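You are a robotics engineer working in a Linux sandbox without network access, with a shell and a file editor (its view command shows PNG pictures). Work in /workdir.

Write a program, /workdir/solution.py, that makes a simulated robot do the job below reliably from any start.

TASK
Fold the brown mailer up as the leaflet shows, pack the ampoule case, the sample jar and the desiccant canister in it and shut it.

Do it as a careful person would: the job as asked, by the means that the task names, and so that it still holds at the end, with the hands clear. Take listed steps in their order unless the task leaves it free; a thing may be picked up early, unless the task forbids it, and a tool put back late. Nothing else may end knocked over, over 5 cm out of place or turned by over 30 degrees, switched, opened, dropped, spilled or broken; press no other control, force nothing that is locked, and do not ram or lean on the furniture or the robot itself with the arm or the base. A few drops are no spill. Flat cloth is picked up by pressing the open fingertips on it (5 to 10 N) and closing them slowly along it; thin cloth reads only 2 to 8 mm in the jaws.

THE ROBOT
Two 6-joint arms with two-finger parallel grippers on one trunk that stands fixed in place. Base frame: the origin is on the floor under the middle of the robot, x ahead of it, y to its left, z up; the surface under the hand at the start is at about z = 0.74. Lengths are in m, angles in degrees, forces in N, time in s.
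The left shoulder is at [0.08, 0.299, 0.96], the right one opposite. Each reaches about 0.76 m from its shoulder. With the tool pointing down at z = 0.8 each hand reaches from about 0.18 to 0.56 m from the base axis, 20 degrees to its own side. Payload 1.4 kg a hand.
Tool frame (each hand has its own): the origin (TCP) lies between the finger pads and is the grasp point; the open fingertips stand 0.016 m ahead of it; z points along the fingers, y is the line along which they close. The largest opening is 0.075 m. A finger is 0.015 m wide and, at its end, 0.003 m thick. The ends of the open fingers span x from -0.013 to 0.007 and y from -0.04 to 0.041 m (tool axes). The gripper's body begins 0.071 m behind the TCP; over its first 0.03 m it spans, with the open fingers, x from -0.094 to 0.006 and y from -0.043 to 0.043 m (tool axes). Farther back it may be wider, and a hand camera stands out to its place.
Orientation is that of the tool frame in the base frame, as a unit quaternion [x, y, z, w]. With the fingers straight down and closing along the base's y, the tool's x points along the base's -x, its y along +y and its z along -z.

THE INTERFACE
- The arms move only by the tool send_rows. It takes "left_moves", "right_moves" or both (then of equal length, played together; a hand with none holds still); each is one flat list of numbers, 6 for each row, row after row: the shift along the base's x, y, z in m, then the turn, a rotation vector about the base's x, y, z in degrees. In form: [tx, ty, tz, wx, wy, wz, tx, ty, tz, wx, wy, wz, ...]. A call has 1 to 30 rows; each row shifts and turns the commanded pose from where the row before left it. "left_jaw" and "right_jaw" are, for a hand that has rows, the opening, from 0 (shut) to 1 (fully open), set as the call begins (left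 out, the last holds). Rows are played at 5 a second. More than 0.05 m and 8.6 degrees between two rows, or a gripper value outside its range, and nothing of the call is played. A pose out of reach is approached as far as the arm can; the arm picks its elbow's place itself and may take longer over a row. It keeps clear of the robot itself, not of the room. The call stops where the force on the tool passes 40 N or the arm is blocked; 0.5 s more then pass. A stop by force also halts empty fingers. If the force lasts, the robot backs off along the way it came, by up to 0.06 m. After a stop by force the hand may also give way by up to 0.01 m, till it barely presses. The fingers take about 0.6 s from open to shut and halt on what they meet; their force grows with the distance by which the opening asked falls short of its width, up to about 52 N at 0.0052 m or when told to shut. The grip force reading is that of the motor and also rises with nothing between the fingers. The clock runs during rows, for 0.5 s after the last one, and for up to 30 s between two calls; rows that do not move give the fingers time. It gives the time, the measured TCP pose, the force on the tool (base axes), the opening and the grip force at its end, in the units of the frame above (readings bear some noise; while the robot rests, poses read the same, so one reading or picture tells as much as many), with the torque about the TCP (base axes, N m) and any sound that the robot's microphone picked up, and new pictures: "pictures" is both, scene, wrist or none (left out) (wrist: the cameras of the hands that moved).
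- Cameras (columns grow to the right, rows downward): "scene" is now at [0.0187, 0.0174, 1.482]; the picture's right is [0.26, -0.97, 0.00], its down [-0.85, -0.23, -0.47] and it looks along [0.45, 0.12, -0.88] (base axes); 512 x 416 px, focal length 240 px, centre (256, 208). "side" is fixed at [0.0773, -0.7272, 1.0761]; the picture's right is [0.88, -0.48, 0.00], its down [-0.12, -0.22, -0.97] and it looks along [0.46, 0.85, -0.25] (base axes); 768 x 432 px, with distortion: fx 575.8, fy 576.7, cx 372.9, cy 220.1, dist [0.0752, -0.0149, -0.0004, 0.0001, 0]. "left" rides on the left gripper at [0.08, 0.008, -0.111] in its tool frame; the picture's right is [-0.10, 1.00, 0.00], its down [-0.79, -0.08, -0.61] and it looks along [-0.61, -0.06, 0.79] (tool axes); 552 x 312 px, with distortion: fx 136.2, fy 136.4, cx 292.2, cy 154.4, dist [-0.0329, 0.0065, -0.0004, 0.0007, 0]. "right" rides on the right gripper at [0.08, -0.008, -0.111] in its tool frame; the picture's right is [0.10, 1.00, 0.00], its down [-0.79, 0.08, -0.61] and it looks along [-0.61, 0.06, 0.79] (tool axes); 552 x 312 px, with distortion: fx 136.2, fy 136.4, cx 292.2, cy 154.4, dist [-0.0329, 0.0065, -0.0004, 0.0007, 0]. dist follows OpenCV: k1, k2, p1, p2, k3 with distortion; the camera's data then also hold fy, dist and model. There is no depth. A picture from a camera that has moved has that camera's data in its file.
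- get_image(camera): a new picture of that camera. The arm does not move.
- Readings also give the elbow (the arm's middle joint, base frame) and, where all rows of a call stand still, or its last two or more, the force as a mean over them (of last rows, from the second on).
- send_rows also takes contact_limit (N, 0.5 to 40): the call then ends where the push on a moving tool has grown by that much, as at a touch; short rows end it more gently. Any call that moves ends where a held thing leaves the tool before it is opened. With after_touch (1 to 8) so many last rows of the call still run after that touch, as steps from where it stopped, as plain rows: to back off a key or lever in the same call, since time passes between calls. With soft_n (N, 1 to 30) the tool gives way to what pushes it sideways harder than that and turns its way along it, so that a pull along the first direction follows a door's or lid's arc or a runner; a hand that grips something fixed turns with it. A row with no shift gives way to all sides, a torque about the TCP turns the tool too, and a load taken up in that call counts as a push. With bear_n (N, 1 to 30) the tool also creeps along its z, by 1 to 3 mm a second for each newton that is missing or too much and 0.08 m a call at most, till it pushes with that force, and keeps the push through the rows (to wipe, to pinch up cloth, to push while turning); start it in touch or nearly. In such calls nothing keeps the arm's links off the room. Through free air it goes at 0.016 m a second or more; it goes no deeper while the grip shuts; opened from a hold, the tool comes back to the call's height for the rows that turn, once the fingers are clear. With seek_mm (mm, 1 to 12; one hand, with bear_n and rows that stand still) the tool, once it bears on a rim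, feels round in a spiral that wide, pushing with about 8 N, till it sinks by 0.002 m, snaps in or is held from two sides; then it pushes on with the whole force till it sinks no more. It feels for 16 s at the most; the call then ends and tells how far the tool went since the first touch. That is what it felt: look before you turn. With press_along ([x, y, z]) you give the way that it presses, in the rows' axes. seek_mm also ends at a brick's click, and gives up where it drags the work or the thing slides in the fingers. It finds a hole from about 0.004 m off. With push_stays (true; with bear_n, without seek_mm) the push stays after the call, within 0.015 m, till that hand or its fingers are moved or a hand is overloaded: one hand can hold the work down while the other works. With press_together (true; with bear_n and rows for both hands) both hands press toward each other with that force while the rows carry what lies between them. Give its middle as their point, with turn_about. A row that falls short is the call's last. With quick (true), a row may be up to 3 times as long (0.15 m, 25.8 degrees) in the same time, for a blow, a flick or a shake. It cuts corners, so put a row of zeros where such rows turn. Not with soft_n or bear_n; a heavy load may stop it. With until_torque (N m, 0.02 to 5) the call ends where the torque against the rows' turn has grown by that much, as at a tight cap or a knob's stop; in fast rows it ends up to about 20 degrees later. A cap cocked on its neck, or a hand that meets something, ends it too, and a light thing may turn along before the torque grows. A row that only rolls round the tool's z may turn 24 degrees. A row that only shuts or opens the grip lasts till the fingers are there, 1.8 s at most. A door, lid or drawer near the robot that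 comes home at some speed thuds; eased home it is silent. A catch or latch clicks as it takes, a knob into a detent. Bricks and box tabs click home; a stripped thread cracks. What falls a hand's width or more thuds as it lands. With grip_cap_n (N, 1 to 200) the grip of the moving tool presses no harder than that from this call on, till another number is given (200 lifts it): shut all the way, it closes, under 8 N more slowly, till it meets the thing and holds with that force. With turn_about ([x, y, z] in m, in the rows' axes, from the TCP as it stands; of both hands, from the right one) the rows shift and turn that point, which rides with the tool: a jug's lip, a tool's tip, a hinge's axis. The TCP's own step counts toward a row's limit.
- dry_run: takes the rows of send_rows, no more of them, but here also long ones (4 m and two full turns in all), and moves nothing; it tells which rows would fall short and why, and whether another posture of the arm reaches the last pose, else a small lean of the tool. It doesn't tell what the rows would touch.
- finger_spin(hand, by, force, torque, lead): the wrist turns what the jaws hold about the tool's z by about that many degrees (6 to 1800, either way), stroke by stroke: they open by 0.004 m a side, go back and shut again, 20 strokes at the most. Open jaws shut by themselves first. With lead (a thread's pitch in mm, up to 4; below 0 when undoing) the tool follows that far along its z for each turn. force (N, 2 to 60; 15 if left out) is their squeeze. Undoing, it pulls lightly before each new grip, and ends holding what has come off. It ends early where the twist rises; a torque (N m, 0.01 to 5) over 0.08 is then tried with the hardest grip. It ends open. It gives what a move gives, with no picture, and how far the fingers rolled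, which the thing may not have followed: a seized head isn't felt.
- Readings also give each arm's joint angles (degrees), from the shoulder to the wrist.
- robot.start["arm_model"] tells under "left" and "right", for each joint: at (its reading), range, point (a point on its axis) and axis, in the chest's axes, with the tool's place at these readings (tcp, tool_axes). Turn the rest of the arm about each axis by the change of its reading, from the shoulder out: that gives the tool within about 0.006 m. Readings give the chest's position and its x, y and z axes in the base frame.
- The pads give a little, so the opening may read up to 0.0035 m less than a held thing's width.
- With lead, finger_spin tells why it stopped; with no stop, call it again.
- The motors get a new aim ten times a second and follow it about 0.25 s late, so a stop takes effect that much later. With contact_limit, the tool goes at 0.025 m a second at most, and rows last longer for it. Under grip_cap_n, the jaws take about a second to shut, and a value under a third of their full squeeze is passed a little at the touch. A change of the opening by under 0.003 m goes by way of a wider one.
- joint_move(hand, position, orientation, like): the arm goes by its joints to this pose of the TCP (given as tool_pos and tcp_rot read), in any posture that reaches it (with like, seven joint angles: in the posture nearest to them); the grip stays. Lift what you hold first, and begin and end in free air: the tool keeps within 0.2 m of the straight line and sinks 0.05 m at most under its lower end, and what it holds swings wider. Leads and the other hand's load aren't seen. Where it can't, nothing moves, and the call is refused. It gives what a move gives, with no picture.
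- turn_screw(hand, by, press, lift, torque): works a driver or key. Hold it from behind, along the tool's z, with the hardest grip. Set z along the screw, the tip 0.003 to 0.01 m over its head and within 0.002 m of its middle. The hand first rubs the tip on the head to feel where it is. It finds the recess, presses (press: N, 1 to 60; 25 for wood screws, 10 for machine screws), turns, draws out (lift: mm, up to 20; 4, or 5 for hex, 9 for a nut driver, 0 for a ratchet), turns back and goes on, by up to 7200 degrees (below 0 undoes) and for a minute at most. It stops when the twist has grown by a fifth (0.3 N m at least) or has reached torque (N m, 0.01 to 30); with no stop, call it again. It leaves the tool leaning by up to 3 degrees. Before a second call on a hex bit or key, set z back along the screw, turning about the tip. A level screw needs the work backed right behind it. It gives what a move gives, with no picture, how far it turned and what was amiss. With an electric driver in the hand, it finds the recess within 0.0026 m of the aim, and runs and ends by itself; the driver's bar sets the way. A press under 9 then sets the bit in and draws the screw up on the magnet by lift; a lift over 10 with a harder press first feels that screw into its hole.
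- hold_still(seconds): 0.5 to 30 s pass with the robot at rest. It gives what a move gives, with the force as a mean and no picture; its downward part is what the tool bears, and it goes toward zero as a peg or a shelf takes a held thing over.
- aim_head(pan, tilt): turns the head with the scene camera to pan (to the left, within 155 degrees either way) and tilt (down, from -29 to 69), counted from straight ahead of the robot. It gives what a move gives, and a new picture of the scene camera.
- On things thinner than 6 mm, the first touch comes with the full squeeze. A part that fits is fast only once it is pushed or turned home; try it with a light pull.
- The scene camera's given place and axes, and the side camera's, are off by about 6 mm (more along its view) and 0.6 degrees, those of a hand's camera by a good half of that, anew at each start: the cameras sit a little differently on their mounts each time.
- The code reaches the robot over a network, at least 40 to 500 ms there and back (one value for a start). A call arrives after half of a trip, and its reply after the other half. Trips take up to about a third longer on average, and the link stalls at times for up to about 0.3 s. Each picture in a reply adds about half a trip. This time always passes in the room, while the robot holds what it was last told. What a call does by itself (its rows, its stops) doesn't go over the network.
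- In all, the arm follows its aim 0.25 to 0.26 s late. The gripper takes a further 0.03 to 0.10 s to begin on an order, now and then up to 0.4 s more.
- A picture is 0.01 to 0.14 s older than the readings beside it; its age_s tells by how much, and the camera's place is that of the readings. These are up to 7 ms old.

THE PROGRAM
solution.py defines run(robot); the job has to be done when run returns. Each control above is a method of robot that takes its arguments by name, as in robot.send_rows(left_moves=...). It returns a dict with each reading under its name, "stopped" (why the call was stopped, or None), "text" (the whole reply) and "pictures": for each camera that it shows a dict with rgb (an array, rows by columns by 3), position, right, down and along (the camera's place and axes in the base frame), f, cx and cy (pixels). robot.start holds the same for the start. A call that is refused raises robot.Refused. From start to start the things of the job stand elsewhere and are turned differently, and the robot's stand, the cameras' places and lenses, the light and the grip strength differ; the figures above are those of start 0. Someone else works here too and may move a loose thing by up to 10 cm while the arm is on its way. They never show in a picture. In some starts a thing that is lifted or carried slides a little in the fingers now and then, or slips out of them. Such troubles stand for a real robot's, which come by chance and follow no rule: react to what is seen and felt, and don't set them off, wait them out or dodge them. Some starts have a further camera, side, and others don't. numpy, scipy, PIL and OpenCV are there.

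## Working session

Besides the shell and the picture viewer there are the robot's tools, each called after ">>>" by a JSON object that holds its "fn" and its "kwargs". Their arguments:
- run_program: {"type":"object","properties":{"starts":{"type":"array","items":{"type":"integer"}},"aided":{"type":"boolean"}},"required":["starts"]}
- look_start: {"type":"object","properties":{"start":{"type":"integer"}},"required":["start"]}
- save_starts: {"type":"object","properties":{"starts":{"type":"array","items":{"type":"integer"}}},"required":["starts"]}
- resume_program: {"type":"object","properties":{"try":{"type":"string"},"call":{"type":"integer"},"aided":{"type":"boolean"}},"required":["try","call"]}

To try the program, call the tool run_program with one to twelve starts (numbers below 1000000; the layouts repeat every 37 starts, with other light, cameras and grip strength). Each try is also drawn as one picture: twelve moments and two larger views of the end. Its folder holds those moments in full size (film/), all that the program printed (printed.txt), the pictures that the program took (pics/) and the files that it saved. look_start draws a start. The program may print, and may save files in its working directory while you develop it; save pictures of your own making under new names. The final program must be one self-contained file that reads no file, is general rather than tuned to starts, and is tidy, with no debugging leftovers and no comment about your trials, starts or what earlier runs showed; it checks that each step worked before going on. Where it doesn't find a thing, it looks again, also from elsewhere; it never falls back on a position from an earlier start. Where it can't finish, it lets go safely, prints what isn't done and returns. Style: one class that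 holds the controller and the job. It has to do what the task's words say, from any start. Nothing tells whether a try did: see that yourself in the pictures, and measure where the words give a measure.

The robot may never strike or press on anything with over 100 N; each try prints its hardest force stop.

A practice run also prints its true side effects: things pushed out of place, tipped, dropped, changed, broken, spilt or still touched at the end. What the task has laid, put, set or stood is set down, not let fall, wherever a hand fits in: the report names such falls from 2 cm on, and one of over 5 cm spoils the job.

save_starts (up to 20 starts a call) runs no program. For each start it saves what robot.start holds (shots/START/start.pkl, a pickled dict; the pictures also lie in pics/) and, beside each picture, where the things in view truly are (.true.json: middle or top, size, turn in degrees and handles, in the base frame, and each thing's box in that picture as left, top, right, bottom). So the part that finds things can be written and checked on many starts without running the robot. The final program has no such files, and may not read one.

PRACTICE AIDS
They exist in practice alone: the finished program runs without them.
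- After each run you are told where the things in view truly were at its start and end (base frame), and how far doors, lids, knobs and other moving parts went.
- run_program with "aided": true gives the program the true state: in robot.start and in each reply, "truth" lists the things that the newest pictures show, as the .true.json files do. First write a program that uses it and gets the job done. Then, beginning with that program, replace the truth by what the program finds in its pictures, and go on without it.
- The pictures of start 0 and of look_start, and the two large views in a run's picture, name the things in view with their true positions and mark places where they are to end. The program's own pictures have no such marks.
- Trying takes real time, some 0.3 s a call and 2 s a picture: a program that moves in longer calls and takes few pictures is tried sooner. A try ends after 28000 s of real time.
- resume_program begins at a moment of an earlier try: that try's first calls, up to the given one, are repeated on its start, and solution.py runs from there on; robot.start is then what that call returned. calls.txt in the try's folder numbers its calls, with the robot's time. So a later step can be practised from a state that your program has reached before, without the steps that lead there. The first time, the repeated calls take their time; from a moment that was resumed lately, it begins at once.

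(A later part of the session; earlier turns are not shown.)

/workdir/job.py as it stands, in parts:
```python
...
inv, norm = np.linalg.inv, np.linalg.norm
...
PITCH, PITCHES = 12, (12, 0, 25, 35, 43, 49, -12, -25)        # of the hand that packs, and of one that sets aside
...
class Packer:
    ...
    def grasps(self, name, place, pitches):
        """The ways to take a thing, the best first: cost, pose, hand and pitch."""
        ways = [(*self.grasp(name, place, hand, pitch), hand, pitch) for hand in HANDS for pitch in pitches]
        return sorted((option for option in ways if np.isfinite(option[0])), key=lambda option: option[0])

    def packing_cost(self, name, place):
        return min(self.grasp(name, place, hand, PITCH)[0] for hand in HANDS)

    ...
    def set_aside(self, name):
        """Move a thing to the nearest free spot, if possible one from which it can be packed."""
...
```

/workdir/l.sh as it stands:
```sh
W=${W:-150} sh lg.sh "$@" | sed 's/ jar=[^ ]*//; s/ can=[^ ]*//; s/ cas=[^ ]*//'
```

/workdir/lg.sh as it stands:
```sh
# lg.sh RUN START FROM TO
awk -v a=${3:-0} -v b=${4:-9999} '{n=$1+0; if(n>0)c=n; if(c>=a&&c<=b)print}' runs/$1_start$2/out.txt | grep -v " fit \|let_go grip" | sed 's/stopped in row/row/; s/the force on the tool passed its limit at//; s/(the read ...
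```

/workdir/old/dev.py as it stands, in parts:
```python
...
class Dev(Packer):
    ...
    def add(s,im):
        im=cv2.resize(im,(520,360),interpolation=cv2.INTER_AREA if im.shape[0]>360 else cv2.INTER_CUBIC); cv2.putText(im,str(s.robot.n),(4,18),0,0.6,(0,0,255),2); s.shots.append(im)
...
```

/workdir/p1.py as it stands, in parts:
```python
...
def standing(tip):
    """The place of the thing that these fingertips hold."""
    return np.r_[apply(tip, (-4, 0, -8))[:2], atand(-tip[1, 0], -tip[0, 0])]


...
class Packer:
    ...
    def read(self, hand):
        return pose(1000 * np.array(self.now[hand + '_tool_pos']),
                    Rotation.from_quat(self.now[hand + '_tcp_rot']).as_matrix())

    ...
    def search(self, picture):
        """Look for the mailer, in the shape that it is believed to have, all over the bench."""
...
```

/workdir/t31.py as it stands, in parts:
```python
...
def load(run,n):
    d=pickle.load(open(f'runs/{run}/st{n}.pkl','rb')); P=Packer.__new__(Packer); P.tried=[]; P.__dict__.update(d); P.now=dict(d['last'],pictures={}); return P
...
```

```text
truly, parts that move: brown mailer right front ear turns from 90 (shut) to 0 (open) degrees: -0 at the start, -77 to 151.6 on the way, 89.5 at the end; brown mailer right wall top turns from 90 (shut) to 0 (open) degrees: 0 at the start, -0.1 to 99.2 on the way, 85.6 at the end; brown mailer right inner wall turns from 90 (shut) to 0 (open) degrees: 0 at the start, 0 to 104.7 on the way, 93.6 at the end; brown mailer right outer wall turns from 90 (shut) to 0 (open) degrees: -0 at the start, -0.5 to 90.5 on the way, 89.5 at the end; brown mailer front wall turns from 90 (shut) to 0 (open) degrees: 0 at the start, 0 to 160.6 on the way, 90.3 at the end; brown mailer left front ear turns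 from 90 (shut) to 0 (open) degrees: -0 at the start, -77 to 163.7 on the way, 89.5 at the end; brown mailer left outer wall turns from 90 (shut) to 0 (open) degrees: -0 at the start, -0 to 90.5 on the way, 89.6 at the end; brown mailer left wall top turns from 90 (shut) to 0 (open) degrees: 0 at the start, -0.4 to 99.3 on the way, 82.4 at the end
The mailer is folded, packed and shut.

start 191: the program ran to its end; ended at 870 s after 404 calls; force stops 0; side effects: none; picture: runs/088_start191/film.png
truly, at the start (base frame, m): brown mailer middle [0.247, 0.033, 0.741], turned -111.0 degrees; ampoule case middle [0.232, -0.244, 0.749], turned -32.0 degrees; brown mailer inside top [0.251, 0.032, 0.743], turned -111.0 degrees; sample jar middle [0.187, 0.215, 0.752], turned 166.0 degrees; desiccant canister middle [0.316, 0.301, 0.748], turned 20.0 degrees; brown mailer right back ear middle [0.283, -0.102, 0.741], turned to 0.0 degrees (shut 90.0, open 0.0); brown mailer right outer wall middle [0.204, -0.081, 0.741], turned to -0.0 degrees (shut 90.0, open 0.0); brown mailer back wall middle [0.325, 0.004, 0.741], turned to -0.0 degrees (shut 90.0, open 0.0); brown mailer left inner wall middle [0.314, 0.208, 0.741], turned to 0.0 degrees (shut 90.0, open 0.0); brown mailer left wall top middle [0.302, 0.178, 0.741], turned to 0.0 degrees (shut 90.0, open 0.0); brown mailer right wall top middle [0.192, -0.111, 0.741], turned to 0.0 degrees (shut 90.0, open 0.0); brown mailer right lid wing middle [0.365, -0.122, 0.741], turned to 0.0 degrees (shut 90.0, open 0.0); brown mailer left outer wall middle [0.291, 0.148, 0.741], turned to -0.0 degrees (shut 90.0, open 0.0); brown mailer right inner wall middle [0.181, -0.141, 0.741], turned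 to 0.0 degrees (shut 90.0, open 0.0); brown mailer lid middle [0.401, -0.025, 0.741], turned to -0.0 degrees (shut 90.0, open 0.0); brown mailer right front ear middle [0.131, -0.044, 0.741], turned to -0.0 degrees (shut 90.0, open 0.0)
truly, at the end (base frame, m): brown mailer middle [0.439, 0.066, 0.741], turned -92.0 degrees; ampoule case middle [0.442, 0.022, 0.752], turned -3.0 degrees; brown mailer inside top [0.443, 0.065, 0.743], turned -92.0 degrees; sample jar middle [0.465, 0.099, 0.755], turned 105.0 degrees; desiccant canister middle [0.421, 0.076, 0.751], turned 20.0 degrees; brown mailer left wall top middle [0.443, 0.156, 0.799], turned to 93.3 degrees (shut 90.0, open 0.0); brown mailer left front ear middle [0.413, 0.157, 0.769], turned to 89.5 degrees (shut 90.0, open 0.0); brown mailer left outer wall middle [0.443, 0.159, 0.771], turned to 89.5 degrees (shut 90.0, open 0.0); brown mailer left inner wall middle [0.443, 0.152, 0.771], turned to 86.0 degrees (shut 90.0, open 0.0); brown mailer left lid wing middle [0.449, 0.144, 0.776], turned to 97.7 degrees (shut 90.0, open 0.0); hose plug middle [0.34, -0.455, 0.747], turned -180.0 degrees; brown mailer left back ear middle [0.476, 0.154, 0.771], turned to 89.7 degrees (shut 90.0, open 0.0); brown mailer lid middle [0.446, 0.065, 0.797], turned to 97.2 degrees (shut 90.0, open 0.0); brown mailer front wall middle [0.385, 0.068, 0.77], turned to 89.8 degrees (shut 90.0, open 0.0); brown mailer tuck flap middle [0.391, 0.068, 0.769], turned to 81.7 degrees (shut 90.0, open 0.0); hose plug middle [0.295, -0.495, 0.747], turned -180.0 degrees
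truly, parts that move: brown mailer right back ear turns from 90 (shut) to 0 (open) degrees: 0 at the start, -73 to 160.5 on the way, 89.4 at the end; brown mailer right outer wall turns from 90 (shut) to 0 (open) degrees: -0 at the start, -0 to 90.5 on the way, 89.6 at the end; brown mailer back wall turns from 90 (shut) to 0 (open) degrees: -0 at the start, -1.6 to 159.3 on the way, 85.3 at the end; brown mailer left inner wall turns from 90 (shut) to 0 (open) degrees: 0 at the start, -0.1 to 109.8 on the way, 86 at the end; brown mailer left wall top turns from 90 (shut) to 0 (open) degrees: 0 at the start, 0 to 99.4 on the way, 93.3 at the end; brown mailer right wall top turns from 90 (shut) to 0 (open) degrees: 0 at the start, 0 to 99.3 on the way, 81.4 at the end; brown mailer right lid wing turns from 90 (shut) to 0 (open) degrees: 0 at the start, 0 to 172 on the way, 98.3 at the end; brown mailer left outer wall turns from 90 (shut) to 0 (open) degrees: -0 at the start, -0.1 to 90.5 on the way, 89.5 at the end
Setback with setting the sample jar aside: the sample jar is not where it was
The mailer is folded, packed and shut.
```

```bash
cd /workdir && grep -n "back wall call" runs/088_start185/out.txt | head -3; n=$(grep -m1 "the back wall call" runs/088_start185/out.txt | awk '{print $6}'); W=160 sh l.sh 088 185 $((n-1)) $((n+28))
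```

```text
90:-- the back wall call 75 t=195 cpu=12
118:-- the back wall call 106 t=262 cpu=14
132:-- the back wall call 116 t=285 cpu=16
74 fold_front/release R 36,33,30 e6,-5,4 F-1,1,-1 
75 SEE 388,122,-177 err 0,2,0 front=95(96) Lfe=-43(-43) Rfe=-42(-43) lid=16(15) back=-0(0) s l r 0.8s 
-- the back wall call 75 t=195 cpu=12
77 face_lid/press L 32,-23,2 e2,-1,-1 F0,0,-14 
78 under_lid R 33,250,6 e3,0,-2 F0,1,1 
79 fold_back R 31,92,137 e1,1,-3 F-1,-2,0 back=12 lid=86 tuck=2
80 fold_back R 30,203,24 e0,3,-1 F0,-2,-1 back=0 lid=40 tuck=1
81 fold_back R 30,155,45 e0,2,4 F0,-2,-1 lid=54 M=388,122,-176/0
82 fold_back R 10,108,30 e-20,8,13 F2,-5,-3 back=3 lid=82 tuck=0 M=388,131,-172/0
83 overfold/bend R 12,96,43 e-18,5,4 F3,-5,2 back=18 lid=88
84 overfold/bend R 14,85,51 e-16,13,1 F2,-11,-1 back=30 front=95 lid=89 tuck=-2
85 overfold/bend R 24,63,56 e-6,4,2 F0,-11,0 back=27 lid=95 tuck=-6 M=387,145,-178/0
86 overfold/bend R 26,47,50 e-4,8,-2 F0,-15,-4 back=17 front=94 lid=104 Rfe=-42 tuck=-10 M=385,165,-179/0
87 overfold/bend R 28,41,33 e-2,16,-11 F0,-18,-10 back=0 lid=120 tuck=-13 M=385,174,179/0
88 overfold/bend R 27,39,34 e-3,18,-8 F-1,-21,-13 lid=121 tuck=-14 M=385,175,179/0
89 overfold/bend R 28,38,34 e-2,18,-8 F0,-20,-13 M=385,176,179/0
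90 overfold/bend R 27,38,33 e-3,18,-8 F0,-19,-13 
91 overfold/bend R 27,38,33 e-3,17,-8 F0,-19,-13 
92 overfold R 27,38,33 e-3,24,-5 F-1,-18,-13 M=386,177,179/0
93 STOP overfold row 4 (right hand):  45 N 
94 overfold L 32,-43,2 e2,-21,-1 F1,4,-17 back=5 lid=71 tuck=-1 M=389,204,174/0
95 overfold R 41,33,4 e11,23,-29 F1,-18,-20 back=6 lid=68 M=390,195,174/0
95 overfold R 41,33,4 e11,23,-29 F1,-18,-20 
98 overfold R 27,75,38 e-3,3,-6 F1,1,3 back=8 lid=66
99 fold_back R 27,293,53 e-3,3,-7 F4,2,3 
100 fold_back/release L 27,-19,80 e-3,3,-3 F1,-1,2 M=390,194,174/0
101 look_at/stand_by L -12,-164,126 e-2,6,-4 F0,-2,0 R 12,291,126 e-4,1,-4 F3,0,6 Lfe=-42
103 settle r 0,0,0 l 0,0,0 
```

```bash
cd /workdir && grep -A200 "stage 6" runs/088_start187/out.txt | grep "^--\|find\|!!" | cut -c1-120 | head -24
```

```text
-- packing the ampoule case call 256 t=575 cpu=17
258 find case r0.95 266,-294,4 err 0,2,0
259 find case r0.93 264,-293,4 err -2,3,0
267 find case s0.80 l-0.03 r0.94 303,-271,6 err -1,4,0
-- packing the ampoule case call 267 t=597 cpu=19
269 find case r0.94 304,-271,6 err 0,4,0
270 find case r0.92 302,-272,6 err -2,3,0
278 find case s0.80 l-0.03 r0.94 303,-272,6 err -2,2,0
-- packing the ampoule case call 278 t=615 cpu=20
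280 find case r0.95 305,-272,7 err 0,2,1
281 find case r0.91 303,-271,6 err -2,3,0
289 find case s0.81 l-0.05 r0.94 301,-272,7 err -1,2,1
-- packing the ampoule case call 289 t=634 cpu=21
291 find case r0.94 302,-272,7 err 0,2,1
292 find case r0.91 301,-272,6 err -1,2,0
300 find case s0.81 l-0.04 r0.94 302,-272,6 err -1,3,0
-- packing the ampoule case call 300 t=652 cpu=22
302 find case r0.95 303,-272,6 err 0,3,0
303 find case r0.92 301,-273,6 err -2,2,0
311 find case s0.80 l-0.04 r0.95 303,-272,6 err -2,3,0
-- packing the ampoule case call 311 t=670 cpu=23
313 find case r0.95 304,-273,6 err -1,2,0
314 find case r0.92 303,-273,5 err -2,2,-1
322 find case s0.80 l-0.04 r0.94 302,-273,7 err -2,2,1
```

```bash
cd /workdir && n=$(grep -m1 "stage 8" runs/088_start160/out.txt | awk '{print $5}'); W=150 sh l.sh 088 160 $((n+5)) $((n+48))
```

```text
363 carry R 38,-19,34 e2,-2,-3 F0,0,1 g2 M=450,-42,-90/0
364 carry grip 30.5/0N
366 bring_to/stand_by L -166,0,125 e4,0,-5 F-1,-1,2 g6 R 173,-1,126 e2,-2,-4 F0,0,1 g30 back=89
366 SEE 444,-34,-89 err -6,8,1 s l r 0.4s 
-- shutting the lid call 366 t=916 cpu=25
367 press_rim/fly L -89,-8,89 e2,2,0 F0,0,0 g6 back=90
368 press_rim/press L -91,-10,63 e0,0,-2 F0,0,-4 g5 
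369 press_rim/press L -87,-13,58 e4,-3,-7 F1,-1,-25 g5 
370 lower_lid/fly R 104,170,117 e1,2,0 F0,0,0 Lbe=91
371 lower_lid R 58,170,116 e0,1,-1 F0,0,0 
372 lower_lid R 61,-51,125 e3,-1,-4 F-1,0,-2 Lwin=91 lid=60 tuck=1
373 lower_lid R 61,-69,67 e3,2,-3 F-2,1,-3 Lwin=95 tuck=3
374 lower_lid R 108,1,181 e0,1,-3 F0,0,0 lid=86 tuck=1
375 look_at_lid/stand_by R 172,-2,190 e2,0,0 F0,0,0
376 SEARCH 440,-35,-90
376 SEE 440,-34,-88 err -10,8,2 lid=56(86) tuck=-5(1) s l! r 0.7s 
-- shutting the lid call 376 t=946 cpu=26
377 fold_tuck/fly R 32,-88,166 e4,1,-2 F0,-2,1 g50 M=449,-43,-90/0
378 fold_tuck R 30,-53,134 e2,-1,-4 F1,-2,1 g50 lid=85
379 fold_tuck/pinch grip 0.0/42N
!! Setback with shutting the lid: the fingers did not meet the card
380 let_go R 29,-52,132 e0,0,-2 F2,-3,2 
383 let_go L -85,-5,68 e1,5,10 F2,1,-4 g5 Lbe=90 lid=82 M=450,-45,-90/0
385 let_go/release L -84,-7,100 e1,3,-3 F0,0,-1 g22 lid=54 M=446,-52,-87/0
386 SEE 440,-44,-87 err -6,8,0 lid=53 tuck=1(1) s l r 0.5s 
-- shutting the lid call 386 t=969 cpu=26
387 press_rim/fly L -88,-8,88 e3,2,-2 F0,0,0 g5 lid=52
388 press_rim/press L -90,-10,63 e1,0,-2 F0,0,-3 g5 
389 press_rim/press L -87,-12,57 e4,-2,-8 F1,-1,-24 g4 
390 fold_tuck/fly R 32,-89,164 e4,1,-3 F-1,-1,0 g50 Lbe=91
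391 fold_tuck R 30,-53,136 e2,-1,-3 F0,1,0 g50 
392 fold_tuck/pinch grip 1.9/55N lid=53 tuck=0 M=446,-53,-87/0
393 fold_tuck R 29,63,163 e1,1,2 F0,0,-1 g2 back=83 Lfe=91 lid=-10 tuck=100 M=447,-53,-86/0
395 fold_tuck R 29,2,166 e1,0,-3 F1,-1,0 g2 lid=24 tuck=55
396 fold_tuck/pinch grip 1.9/55N 
397 fold_tuck grip 49.9/0N lid=16
398 fold_tuck R 28,-43,182 e0,0,0 F1,-2,1 g50 lid=15
399 tuck_in/fly R 10,46,214 e2,0,-3 F0,-1,1 g58
400 tuck_in R 9,4,179 e1,4,0 F1,-3,1 g58 lid=34 tuck=60 M=447,-54,-86/0
401 tuck_in R 10,-18,150 e2,3,-1 F1,-1,0 g58 lid=51 tuck=62
402 tuck_in R 12,-19,127 e4,2,-5 F1,0,0 g58 lid=58 tuck=75
403 tuck_in R 13,-15,113 e5,-3,-7 F1,3,-1 g58 lid=61 tuck=89
404 tuck_in R 13,-8,105 e5,-9,-9 F0,6,-4 g58 tuck=101
405 tuck_in R 13,-10,103 e5,-10,-8 F-1,7,-4 g46 lid=60 tuck=107 M=448,-54,-86/0
406 STOP tuck_in row 6 (right hand): the held thing left the tool
```

```bash
cd /workdir && W=150 sh l.sh 088 160 406 424; for s in 149 186; do echo == $s; grep -B8 -A3 -m1 "!! Setback with shutting" runs/088_start$s/out.txt | cut -c1-130| sed 's/ jar=[^ ]*//; s/ can=[^ ]*//; s/ cas=[^ ]*//'; done; grep -B4 -A6 -m1 "!! Setback with shutting" runs/088_start197/out.txt | cut -c1-130
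```

```text
406 STOP tuck_in row 6 (right hand): the held thing left the tool
407 tuck_in L -81,-11,57 e10,-1,-8 F0,-2,-24 g4 Lrim=82 Rwin=94 tuck=108 M=452,-55,-84/0
408 tuck_in grip 31.2/3N Lbe=90 tuck=106 M=453,-55,-84/0
408 tuck_in grip 31.2/3N 
409 tuck_in R 12,-3,100 e4,8,1 F-1,1,-2 g31 Lfe=90 Lwin=100 lid=67 tuck=94 M=470,-52,-75/0
410 tuck_in R 11,-8,96 e3,16,14 F-2,3,-4 g30 Lwin=101 lid=70 tuck=92
411 tuck_in R 8,-1,96 e0,32,34 F-3,2,-6 g30 M=479,-48,-70/0
!! Setback with shutting the lid: the right hand has strayed from its way
412 let_go R 12,0,97 e4,1,0 F-1,0,-1 g31
414 let_go/release R 31,-26,126 e0,2,2 F0,0,1 g31 Lwin=99 lid=40 tuck=66 M=478,-49,-71/0
415 let_go L -4,88,170 e71,90,96 F-10,-7,-14 g5 Lwin=100 lid=20 tuck=58 M=522,-117,-91/0
417 let_go/release L -4,87,208 e71,89,88 F-11,-8,-14 g21 lid=23 M=526,-124,-94/0
418 STOP look_at_lid/stand_by row 8 is out of reach
418    left hand out of reach, approached as far as the arm can: row 8 (row 8: the arm can't take that pose from this posture; short by 0.007 m and 4.
418 look_at_lid/stand_by L -71,83,256 e111,72,66 F24,24,-46 g21 R 121,-19,167 e-44,-9,-23 F0,0,0 g31 
!! Setback with shutting the lid: row 8 is out of reach
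419 STOP shut_lid/park row 1 is out of reach
419    left hand out of reach, approached as far as the arm can: row 1 (row 1: the arm can't take that pose from this posture; short by 0.039 m and 6.
419 shut_lid/park L -73,77,236 e269,167,-84 F22,23,-45 g21 
!! Setback with shutting the lid: row 1 is out of reach
421 settle r -1,0,1 
422 STOP look_at_lid/stand_by row 1 is out of reach
422    left hand out of reach, approached as far as the arm can: row 1 (row 1: the arm can't take that pose from this posture; short by 0.034 m and 6.
423 STOP look_at_lid/stand_by row 1 is out of reach
423    left hand out of reach, approached as far as the arm can: row 1 (row 1: the arm can't take that pose from this posture; short by 0.032 m and 6.
424 STOP look_at_lid/stand_by row 1 is out of reach
424    left hand out of reach, approached as far as the arm can: row 1 (row 1: the arm can't take that pose from this posture; short by 0.032 m and 6.
424 look_at_lid/stand_by L -69,81,240 e112,71,50 F20,21,-42 g21 R 239,-119,313 e74,-109,123 F0,1,-1 g31 
424 look_at_lid/stand_by L -69,81,240 e112,71,50 F20,21,-42 g21 R 239,-119,313 e74,-109,123 F0,1,-1 g31 
424 look_at_lid/stand_by L -69,81,240 e112,71,50 F20,21,-42 g21 R 239,-119,313 e74,-109,123 F0,1,-1 g31 
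!! Setback with shutting the lid: row 1 is out of reach
!! Gave up: lost track of shutting the lid. Not done: shutting the lid.
== 149
406 tuck_in R 13,-7,104 e5,1,-5 F-1,6,-4 g46 back=84 lid=57 tuck=104 M=435,52,-90/0
407 tuck_in grip 33.0/7N back=85 lid=55 tuck=116
408 tuck_in R 13,-12,95 e5,6,-1 F-1,2,-2 g33 lid=62 M=436,52,-90/0
409 tuck_in R 13,-17,84 e5,7,1 F-1,2,-1 g32 lid=71
410 STOP tuck_in stopped in row 2 (right hand): the held thing left the tool; the commanded pose is now the measured one
411 STOP tuck_in stopped in row 2 (right hand): the held thing left the tool; the commanded pose is now the measured one
411 tuck_in L -85,-5,61 e8,1,-3 F0,0,0 g5 Lbe=90 Lfe=90 lid=82 tuck=94 M=445,52,-85/0 can
411 tuck_in R 14,-20,72 e6,8,2 F0,0,0 g34 
!! Setback with shutting the lid: stopped in row 2 (right hand): the held thing left the tool; the commanded pose is now the measu
412 let_go L -85,-5,61 e0,0,0 F0,0,0 g5 
413 let_go grip 20.9/0N lid=81 M=446,48,-85/0
415 let_go R 14,-20,72 e0,0,0 F0,0,0 g31
== 186
370 tuck_in grip 31.6/3N
370 tuck_in grip 31.6/3N 
371 tuck_in R 14,-15,93 e6,-2,-6 F-1,3,-2 g32 lid=68
372 tuck_in R 14,-19,80 e6,-1,-7 F-1,3,-1 g32 lid=76 M=454,50,-87/0
373 STOP tuck_in stopped in row 2 (right hand): the held thing left the tool; the commanded pose is now the measured one
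374 tuck_in L -85,-8,61 e7,0,-3 F2,-1,-27 g5 lid=84 tuck=93 M=457,48,-86/0
375 tuck_in R 16,-22,71 e8,-1,-6 F-2,4,-2 g31 lid=83 tuck=94
375 tuck_in R 16,-22,71 e8,-1,-6 F-2,4,-2 g31 
!! Setback with shutting the lid: the fingers do not hold the tuck against the wings
376 let_go R 13,-24,71 e-3,-2,0 F0,0,0 g31 tuck=93
377 let_go grip 31.0/0N 
379 let_go L -85,-6,63 e-1,2,2 F1,0,-1 g5
402 lower_lid R 59,-72,64 e1,-1,-5 F0,0,-1 cas=447,-84,12,180/0
403 lower_lid R 110,-1,182 e2,1,-1 F-1,1,0 lid=51 jar=458,-11,15,-30/0 can=423,-37,11,167/0
405 SEARCH 445,-40,-90
405 SEE 431,-37,-86 err -16,6,4 lid=51(51) tuck=-10(1) 0.7s 
!! Setback with shutting the lid: the mailer is not seen as expected
406 let_go R 171,-4,188 e0,-1,0 F0,0,0 
407 let_go grip 0.0/37N 
409 let_go L -87,9,65 e3,4,8 F-4,-4,-2 g5 M=449,-47,-90/0 cas=449,-88,12,180/0 jar=459,-14,15,-30/0 can=425,-40,11,167/0
410 let_go grip 20.5/0N Lbe=90 Lfe=90 Lwin=99 lid=49 M=449,-48,-90/0 cas=449,-89,12,180/0 jar=460,-16,15,-30/0 can=425,-42,11,167/
411 let_go/release L -89,6,100 e1,1,-2 F-6,-5,1 g20 Lwin=98 lid=48
412 look_at_lid/stand_by L -177,13,191 e2,-1,1 F-2,0,0 g20 R 173,-16,187 e3,-2,-3 F-1,-1,2 back=91 cas=449,-90,12,180/0
```

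```bash
cd /workdir && for d in runs/08[78]_start*; do grep -A9 -m1 "the back wall call" $d/out.txt | grep "fold_back R\|bend R" | sed -n '3,5p' | sed 's/ jar=[^ ]*//; s/ can=[^ ]*//; s/ cas=[^ ]*//; s/ tuck=[^ ]*//; s/^[0-9]* [a-z_/]* R//; s/ [LR][a-z]*=[^ ]*//g; s/ front=[^ ]*//; s/ M=[^ ]*/ M/' | tr '\n' '|'; echo " ${d#*start}"; done
```

```text
 31,154,43 e1,2,2 F0,-1,-1 back=0 lid=53 M| 19,110,18 e-11,10,1 F1,-4,0 back=7 lid=56 M| 21,101,35 e-9,10,-3 F1,-7,3 back=26| 148
 30,152,40 e0,0,-1 F0,1,1 back=7 lid=47 M| 27,111,11 e-3,11,-6 F-1,-5,0 back=10 lid=50 M| 28,103,31 e-2,12,-8 F-1,-8,3 back=32 lid=41| 149
 29,153,47 e-1,1,6 F1,0,-1 back=1 lid=52 M| 16,112,26 e-14,12,9 F3,-3,0 back=11 lid=61 M| 19,104,37 e-11,13,-1 F1,-7,3 back=26 lid=57| 153
 31,154,41 e1,2,0 F0,-1,0 back=5 lid=47 M| 30,112,12 e0,12,-5 F0,-6,0 back=9 lid=52 M| 30,106,29 e0,15,-10 F0,-11,2 back=27 lid=42 M| 154
 29,154,45 e-1,2,4 F-1,-2,-1 back=0 lid=54 M| 19,112,15 e-11,12,-2 F2,-5,-1 back=6 lid=53 M| 21,104,30 e-9,13,-8 F1,-7,3 back=24 lid=51 M| 157
 31,153,39 e1,1,-3 F0,1,0 back=2 lid=51 M| 31,112,6 e1,12,-11 F0,-5,1 back=6 lid=54 M| 32,109,20 e2,18,-19 F0,-10,4 back=21 lid=43| 159
 31,154,43 e1,2,2 F0,-3,-3 lid=54 M| 19,107,23 e-11,7,6 F0,-8,-3 back=7 lid=66 M| 22,97,36 e-8,6,-2 F1,-7,1 back=23 lid=70| 160
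 29,153,40 e-1,1,-1 F0,0,0 back=10 lid=42| 30,110,13 e0,10,-4 F0,-5,-1 back=14 lid=47 M| 31,104,29 e1,13,-9 F-1,-9,3 back=32 lid=36| 162
 31,155,39 e1,3,-2 F0,-1,0 back=8 lid=46| 30,113,8 e0,13,-9 F0,-6,-1 back=11 lid=50 M| 30,111,19 e0,20,-19 F0,-11,3 back=22 lid=41 M| 164
 28,153,44 e-2,1,3 F0,-2,-1 back=0 lid=53 M| 12,104,27 e-18,4,10 F2,-4,0 back=10 lid=62 M| 17,96,39 e-13,6,1 F2,-6,2 back=23 lid=65| 171
 32,152,39 e2,0,-2 F1,2,1 back=6 lid=48| 30,111,9 e0,11,-8 F0,-5,0 back=10 lid=51 M| 30,108,21 e0,17,-17 F0,-10,3 back=23 lid=42| 177
 30,155,41 e0,3,0 F-1,-2,0 back=15 lid=36| 25,107,18 e-5,7,1 F0,-4,-1 back=18 lid=43 M| 25,99,34 e-5,8,-4 F0,-7,3 back=36 lid=32| 180
 28,153,45 e-2,1,4 F0,-1,-1 back=1 lid=54 M| 18,111,16 e-12,11,-1 F1,-6,-1 back=7 M| 20,102,33 e-10,11,-5 F1,-8,3 back=26 lid=53| 149
 25,156,45 e-5,4,4 F1,-2,-1 lid=52 M| 14,111,27 e-16,11,10 F3,-3,-1 back=10 lid=62 M| 21,105,35 e-9,14,-3 F1,-7,3 back=21 lid=61| 153
 32,153,39 e2,0,-2 F0,1,1 back=4 lid=50 M| 31,110,9 e1,10,-8 F0,-4,2 back=9 lid=53 M| 31,102,29 e1,11,-9 F0,-9,3 back=31 lid=43 M| 160
 32,154,43 e2,2,1 F0,-2,-2 back=0 lid=53 M| 15,105,22 e-15,5,5 F2,-3,0 back=9 lid=56 M| 19,97,37 e-11,6,-1 F2,-5,2 back=24 lid=62| 171
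 30,155,45 e0,2,4 F0,-2,-1 lid=54 M| 10,108,30 e-20,8,13 F2,-5,-3 back=3 lid=82 M| 12,96,43 e-18,5,4 F3,-5,2 back=18 lid=88| 185
 29,151,45 e-1,-1,4 F0,-1,-1 back=0 lid=55 M| 18,108,15 e-12,8,-2 F2,-2,0 back=7 lid=54 M| 19,100,33 e-11,9,-5 F2,-5,3 back=27| 186
 30,152,43 e0,0,2 F0,0,0 back=0 lid=55 M| 22,110,14 e-8,10,-3 F1,-4,0 back=7 lid=54 M| 23,100,34 e-7,9,-4 F1,-6,3 back=29| 187
 31,152,41 e1,0,0 F0,1,0 back=5 lid=48 M| 30,112,10 e0,12,-7 F0,-4,0 back=9 lid=51| 29,108,24 e-1,17,-15 F0,-9,4 back=23 lid=43| 188
 29,156,43 e-1,4,2 F0,-3,-2 lid=53 M| 25,107,18 e-5,7,1 F1,-4,-3 lid=53| 25,107,18 e-5,7,1 F1,-4,-3 | 189
 32,153,38 e2,1,-3 F1,0,1 back=8 lid=44| 29,110,12 e-1,10,-5 F0,-4,-1 back=12 lid=48 M| 30,103,31 e0,12,-8 F-1,-8,3 back=31 lid=39| 190
 31,152,46 e1,-1,5 F0,-1,-1 lid=55 M| 28,112,11 e-2,12,-6 F1,-5,0 back=4 lid=56 M| 29,106,27 e-1,15,-11 F0,-9,4 back=22 lid=54| 191
 29,153,44 e-1,1,3 F-1,-3,-2 lid=54 M| 19,106,15 e-11,6,-2 F2,-3,1 back=7 lid=56 M| 20,100,32 e-10,9,-6 F1,-8,4 back=24 lid=57| 197
```

```bash
cd /workdir && python - <<'E'
import pickle,numpy as np
np.set_printoptions(precision=1,suppress=True,linewidth=200)
L=pickle.load(open('runs/088_start160/log.pkl','rb'))
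for n,name,k,r in L:
    if 404<=n<=417:
        m=np.array(k.get('left_moves',[])).reshape(-1,6)
        print(n,'%.1f'%r['time'],len(m),(m[:,:3].sum(0)*1000).round(0),m[:,3:].sum(0).round(0),np.array(r['left_tool_pos'])*1000,r['left_force'],[l[:110] for l in r['text'].split('\n') if not l.startswith(('left_','right_','time','chest','head','left joints','right joints','stops so'))])
E
```

```text
404 1018.5 2 [-1. -1.  1.] [-0.  0.  0.] [421.7  34.8 818.5] [2.8, 4.4, 23.9] []
405 1020.1 1 [-0. -0.  0.] [-0.  0.  0.] [421.8  34.9 818.6] [3.9, 3.2, 24.8] []
406 1023.0 0 [0. 0. 0.] [0. 0. 0.] [429.9  30.8 828.5] [0.3, 0.3, 2.1] ['stopped in row 6 (right hand): the held thing left the tool; the commanded pose is now the measured one']
407 1025.0 6 [ -85.   58. -101.] [18. 16. -2.] [422.7  31.8 812.8] [-0.6, 3.8, 33.5] []
408 1027.8 0 [0. 0. 0.] [0. 0. 0.] [430.3  29.  828.2] [-1.3, 1.9, 3.9] []
409 1029.0 2 [-2. -7.  9.] [-2.  1.  0.] [429.9  26.8 829.6] [0.9, 1.4, 1.1] []
410 1030.5 3 [-0. -0.  1.] [-0.  0.  0.] [429.6  26.7 829.4] [0.5, 1.0, 1.6] []
411 1032.0 3 [-0. -0.  1.] [-0.  0.  0.] [431.4  28.2 829.1] [-0.4, 3.1, 2.4] []
412 1033.3 0 [0. 0. 0.] [0. 0. 0.] [431.4  28.2 829.2] [-0.4, 3.0, 2.2] []
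413 1034.7 0 [0. 0. 0.] [0. 0. 0.] [431.4  28.2 829.2] [-0.7, 1.9, 1.3] []
414 1036.2 0 [0. 0. 0.] [0. 0. 0.] [430.5  27.  829.5] [-1.2, 1.9, 0.9] []
415 1038.3 6 [100. -60. 111.] [-19. -19.   3.] [517.  -31.1 927.7] [-4.1, 1.8, -1.4] []
416 1039.9 3 [0. 0. 0.] [0. 0. 0.] [517.2 -31.2 928.3] [-2.2, 1.5, -0.5] []
417 1041.4 3 [-4.  3. 44.] [ 0.  1. -0.] [515.5 -30.3 965.7] [-0.6, 0.4, -2.1] []
```

```bash
cd /workdir && cat > t_drop.py <<'E'
import pickle,glob,numpy as np,re,sys
kept=[]
for f in sorted(sum((glob.glob('runs/%s_start*/log.pkl'%a) for a in sys.argv[1:]),[])):
    L=[l for l in pickle.load(open(f,'rb')) if 'left_force' in l[3]]; t=open(f.replace('log.pkl','out.txt')).read()
    for i in range(2,len(L)):
        n,name,k,r=L[i]; p=L[i-1][3]
        for h in('left','right'):
            if h+'_moves' not in k and p[h+'_force'][2]>13 and not r['stopped'] and name!='joint_move':
                d=np.linalg.norm(np.subtract(r[h+'_tool_pos'],p[h+'_tool_pos']))*1000
                if r[h+'_force'][2]<0.5*p[h+'_force'][2]:
                    m=re.search(r'^%d (\S+)'%n,t,re.M)
                    print(f[5:17],n,name,m and m[1],h,p[h+'_force'],r[h+'_force'],'%.0fmm'%d,'prevstop' if L[i-2][3]['stopped'] else '',{a:b for a,b in k.items() if 'moves' not in a})
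                else: kept.append((np.linalg.norm(p[h+'_force']),bool(L[i-2][3]['stopped']),name))
print(len(kept),np.percentile([a for a,b,c in kept],[50,90,99,100]),[(round(a),c[:4]) for a,b,c in kept if b])
E
python t_drop.py '07[5-9]' '08?'
```

```text
077_start41/ 329 send_rows pinch_wing right [2.0, -3.9, 29.5] [3.7, -1.1, 12.6] 61mm  {'pictures': 'none', 'grip_cap_n': 200, 'left_jaw': 1.0}
088_start160 408 send_rows tuck_in left [-0.6, 3.8, 33.5] [-1.3, 1.9, 3.9] 17mm prevstop {'grip_cap_n': 8, 'right_jaw': 0.41333333333333333}
6801 [21.77039274 29.17156149 31.56041825 34.79913792] [(23, 'send'), (23, 'send'), (21, 'send'), (22, 'send'), (22, 'send'), (22, 'send'), (23, 'send'), (23, 'send'), (21, 'send'), (21, 'send'), (21, 'send'), (21, 'send'), (23, 'send'), (34, 'send'), (22, 'send'), (22, 'send'), (24, 'send'), (23, 'send'), (21, 'send'), (23, 'send'), (21, 'send'), (23, 'send'), (25, 'send'), (21, 'send'), (33, 'send'), (20, 'send')]
```

```bash
cd /workdir && cat > t_h.py <<'E'
from dev import *
import glob
T=[]
for f in sorted(glob.glob('runs/%s_start*/data.pkl'%sys.argv[1])):
    D=[d for d in pickle.load(open(f,'rb')) if d['kind']=='inspect' and d['guesses'] and d['guesses'][0].get('lid')==(-70,70)]
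    if D:
        p=[p for p in D[0]['pics'] if p['name']=='left'][0]
        im=cv2.resize(np.ascontiguousarray(p['rgb'][105:195,255:325,::-1]),None,fx=4,fy=4,interpolation=cv2.INTER_CUBIC)
        im=np.clip(255*(im/255)**0.7,0,255).astype(np.uint8)
        cv2.putText(im,f.split('start')[1][:3],(4,16),0,0.5,(0,255,0)); T.append(im)
while len(T)%5: T.append(T[0]*0)
cv2.imwrite('v.png',np.vstack([np.hstack(T[i:i+5]) for i in range(0,len(T),5)]))
E
python t_h.py 088; for r in 078 079 087 088; do echo $r $(grep -l "STOP tuck_in" runs/${r}_start*/out.txt | wc -l); done; python - <<'E'
import pickle,glob,numpy as np,re
o=[]
for f in sorted(glob.glob('/workdir/runs/07[89]_start*/log.pkl')+glob.glob('/workdir/runs/08[78]_start*/log.pkl')):
    L={n:r for n,name,k,r in pickle.load(open(f,'rb'))}
    for l in open(f.replace('log.pkl','out.txt')):
        for h,F in re.findall(r' ([LR]) \S+ e\S+ F(\S+)',l):
            e=np.linalg.norm(eval(F)); n=int(l.split()[0])
            if e>13: o.append((np.linalg.norm(L[n][{'L':'left','R':'right'}[h]+'_force'])/e,round(e),f[14:26],n,l.split()[1]))
o.sort(); print(len(o)); seen=set()
for a in o:
    if a[0]<0.62 and (a[2],a[4][:6]) not in seen: seen.add((a[2],a[4][:6])); print('%.2f'%a[0],*a[1:],end=' | ')
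E
```

```text
078 1
079 0
087 0
088 4
1001
0.05 51 088_start160 424 look_at_lid/stand_by | 0.07 55 088_start160 419 shut_lid/park | 0.07 55 088_start160 427 let_go | 0.08 17 087_start159 79 look_at/stand_by | 0.10 14 078_start50/ 89 look_at/stand_by | 0.10 26 088_start197 370 pinch_wing | 0.13 14 088_start197 333 set_down | 0.17 39 078_start60/ 370 fold_wings/stand_by | 0.19 13 087_start162 78 look_at/stand_by | 0.20 15 078_start60/ 400 fold_tuck/fly | 0.22 15 088_start197 347 crease_wings | 0.23 16 088_start189 113 look_at/stand_by | 0.29 15 088_start197 316 take | 0.37 14 079_start68/ 79 look_at/stand_by | 0.51 13 087_start164 108 look_at/stand_by | 
```

View /workdir/v.png

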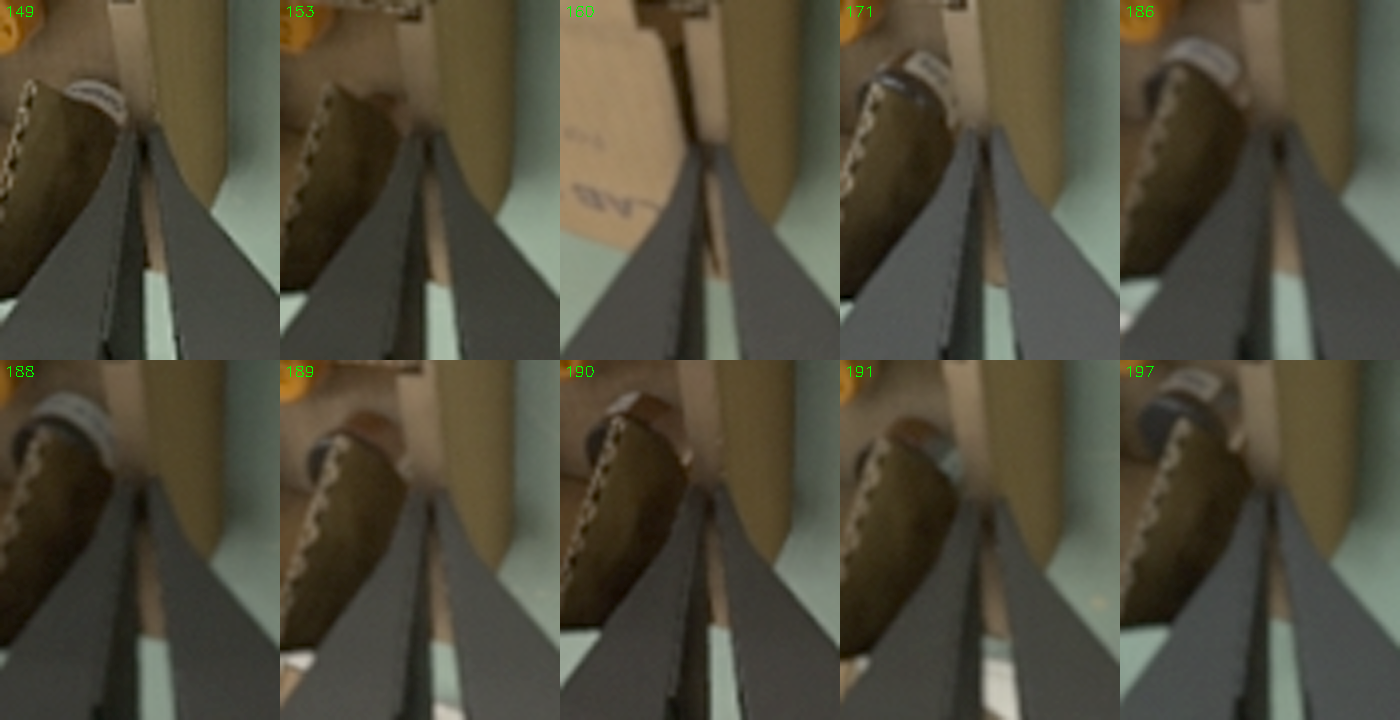

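```bash
cd /workdir && grep -H "STOP" runs/088_start{149,153,171,186,188,189,190,191,197}/out.txt | sed 's/runs.088_start//; s/.out.txt//; s/; the commanded.*//; s/stopped in//' | cut -c1-120; grep -n "short by" runs/088_start197/out.txt | cut -c1-200; W=120 sh l.sh 088 197 308 322; W=120 sh l.sh 088 197 368 371
```

```text
149:410 STOP tuck_in  row 2 (right hand): the held thing left the tool
149:411 STOP tuck_in  row 2 (right hand): the held thing left the tool
186:213 STOP squeeze_side  row 6 (right hand): the held thing left the tool
186:368 STOP tuck_in  row 3 (right hand): the held thing left the tool
186:373 STOP tuck_in  row 2 (right hand): the held thing left the tool
189:95 STOP fold_back  row 3 (left hand): the force on the tool passed its limit at 40 N (the readings are from after th
189:106 STOP overfold  row 1 (right hand): the arm was blocked (hand on something outside)
190:367 STOP tuck_in  row 2 (right hand): the held thing left the tool
197:227 STOP leave_ear row 1 is out of reach
227:227    left hand out of reach, approached as far as the arm can: row 1 (row 1: the arm can't take that pose from this posture; short by 0.0 m and 3.0 degrees
308 set_down/fly L -10,-23,33 e0,-1,0 F-6,-6,10 g29
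309 set_down L -12,-24,4 e-2,-2,-4 F-5,-6,7 g29
310 set_down L -10,-19,8 e0,3,-1 F-5,-6,9 g29
311 set_down grip 45.7/0N
312 set_down L -9,-11,121 e1,1,0 F-7,-7,11 g46 
313 find canister s-0.05 l1.15 r0.75 439,-28,75 err 1,9
-- packing the sample jar call 313 t=765 cpu=20
315 find jar l0.66 589,243,29 err 1,14
316 take L -284,136,43 e-2,2,-4 F0,-13,7 g65 
316 find jar l0.60 NOT
317 take L -282,135,7 e0,2,-2 F0,-11,5 g65 
318 take grip 35.2/21N
319 set_down/fly L -228,72,33 e1,-1,-1 F-2,-4,-2 g35
320 set_down L -226,72,7 e3,-1,-2 F-2,-4,-5 g35
321 set_down L -226,72,8 e3,-1,-1 F-2,-3,-3 g35
322 set_down grip 53.6/0N
368 pinch_wing grip 8.5/21N Lwin=172 lid=-54 M=414,-37,-94/3
369 pinch_wing L -76,93,114 e-1,0,-1 F2,1,-16 g75 Lwin=98 lid=-50 Rfe=90 M=415,-37,-94/0
370 pinch_wing L -149,95,115 e2,1,-1 F-1,-2,-26 g75 
371 pinch_wing/release R 88,-9,97 e-1,1,2 F-1,1,-4 g4 Rbe=90 M=415,-36,-94/0
```

```bash
cd /workdir && cat > t_187.py <<'E'
from dev import *
d=pickle.load(open('runs/088_start187/st267.pkl','rb'))
P=Packer.__new__(Packer); P.__dict__.update(d); P.now=d['last']
n='ampoule case'
print([(round(c),h,p) for c,t,h,p in P.grasps(n,P.things[n],PITCHES)])
P.take=lambda *a:print('take',a[1]); P.set_down=lambda n,h,t,z:print('to',standing(t),P.packing_cost(n,standing(t)))
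P.set_aside(n)
for x in (290,300,305,310,320,335): print(x,[np.round(P.packing_cost(n,np.array([x,-272,yaw]))) for yaw in (6,30,60,90,120,150)])
E
python t_187.py
```

```text
[(17, 'right', 0), (29, 'right', -12), (42, 'right', -25)]
take right
to [ 304.  -272.     6.5] 4.912026058562801
290 [np.float64(inf), np.float64(6.0), np.float64(8.0), np.float64(10.0), np.float64(9.0), np.float64(inf)]
300 [np.float64(inf), np.float64(6.0), np.float64(8.0), np.float64(10.0), np.float64(9.0), np.float64(7.0)]
305 [np.float64(5.0), np.float64(6.0), np.float64(8.0), np.float64(10.0), np.float64(9.0), np.float64(7.0)]
310 [np.float64(5.0), np.float64(7.0), np.float64(9.0), np.float64(11.0), np.float64(9.0), np.float64(7.0)]
320 [np.float64(5.0), np.float64(7.0), np.float64(9.0), np.float64(11.0), np.float64(10.0), np.float64(8.0)]
335 [np.float64(6.0), np.float64(7.0), np.float64(9.0), np.float64(11.0), np.float64(10.0), np.float64(8.0)]
```

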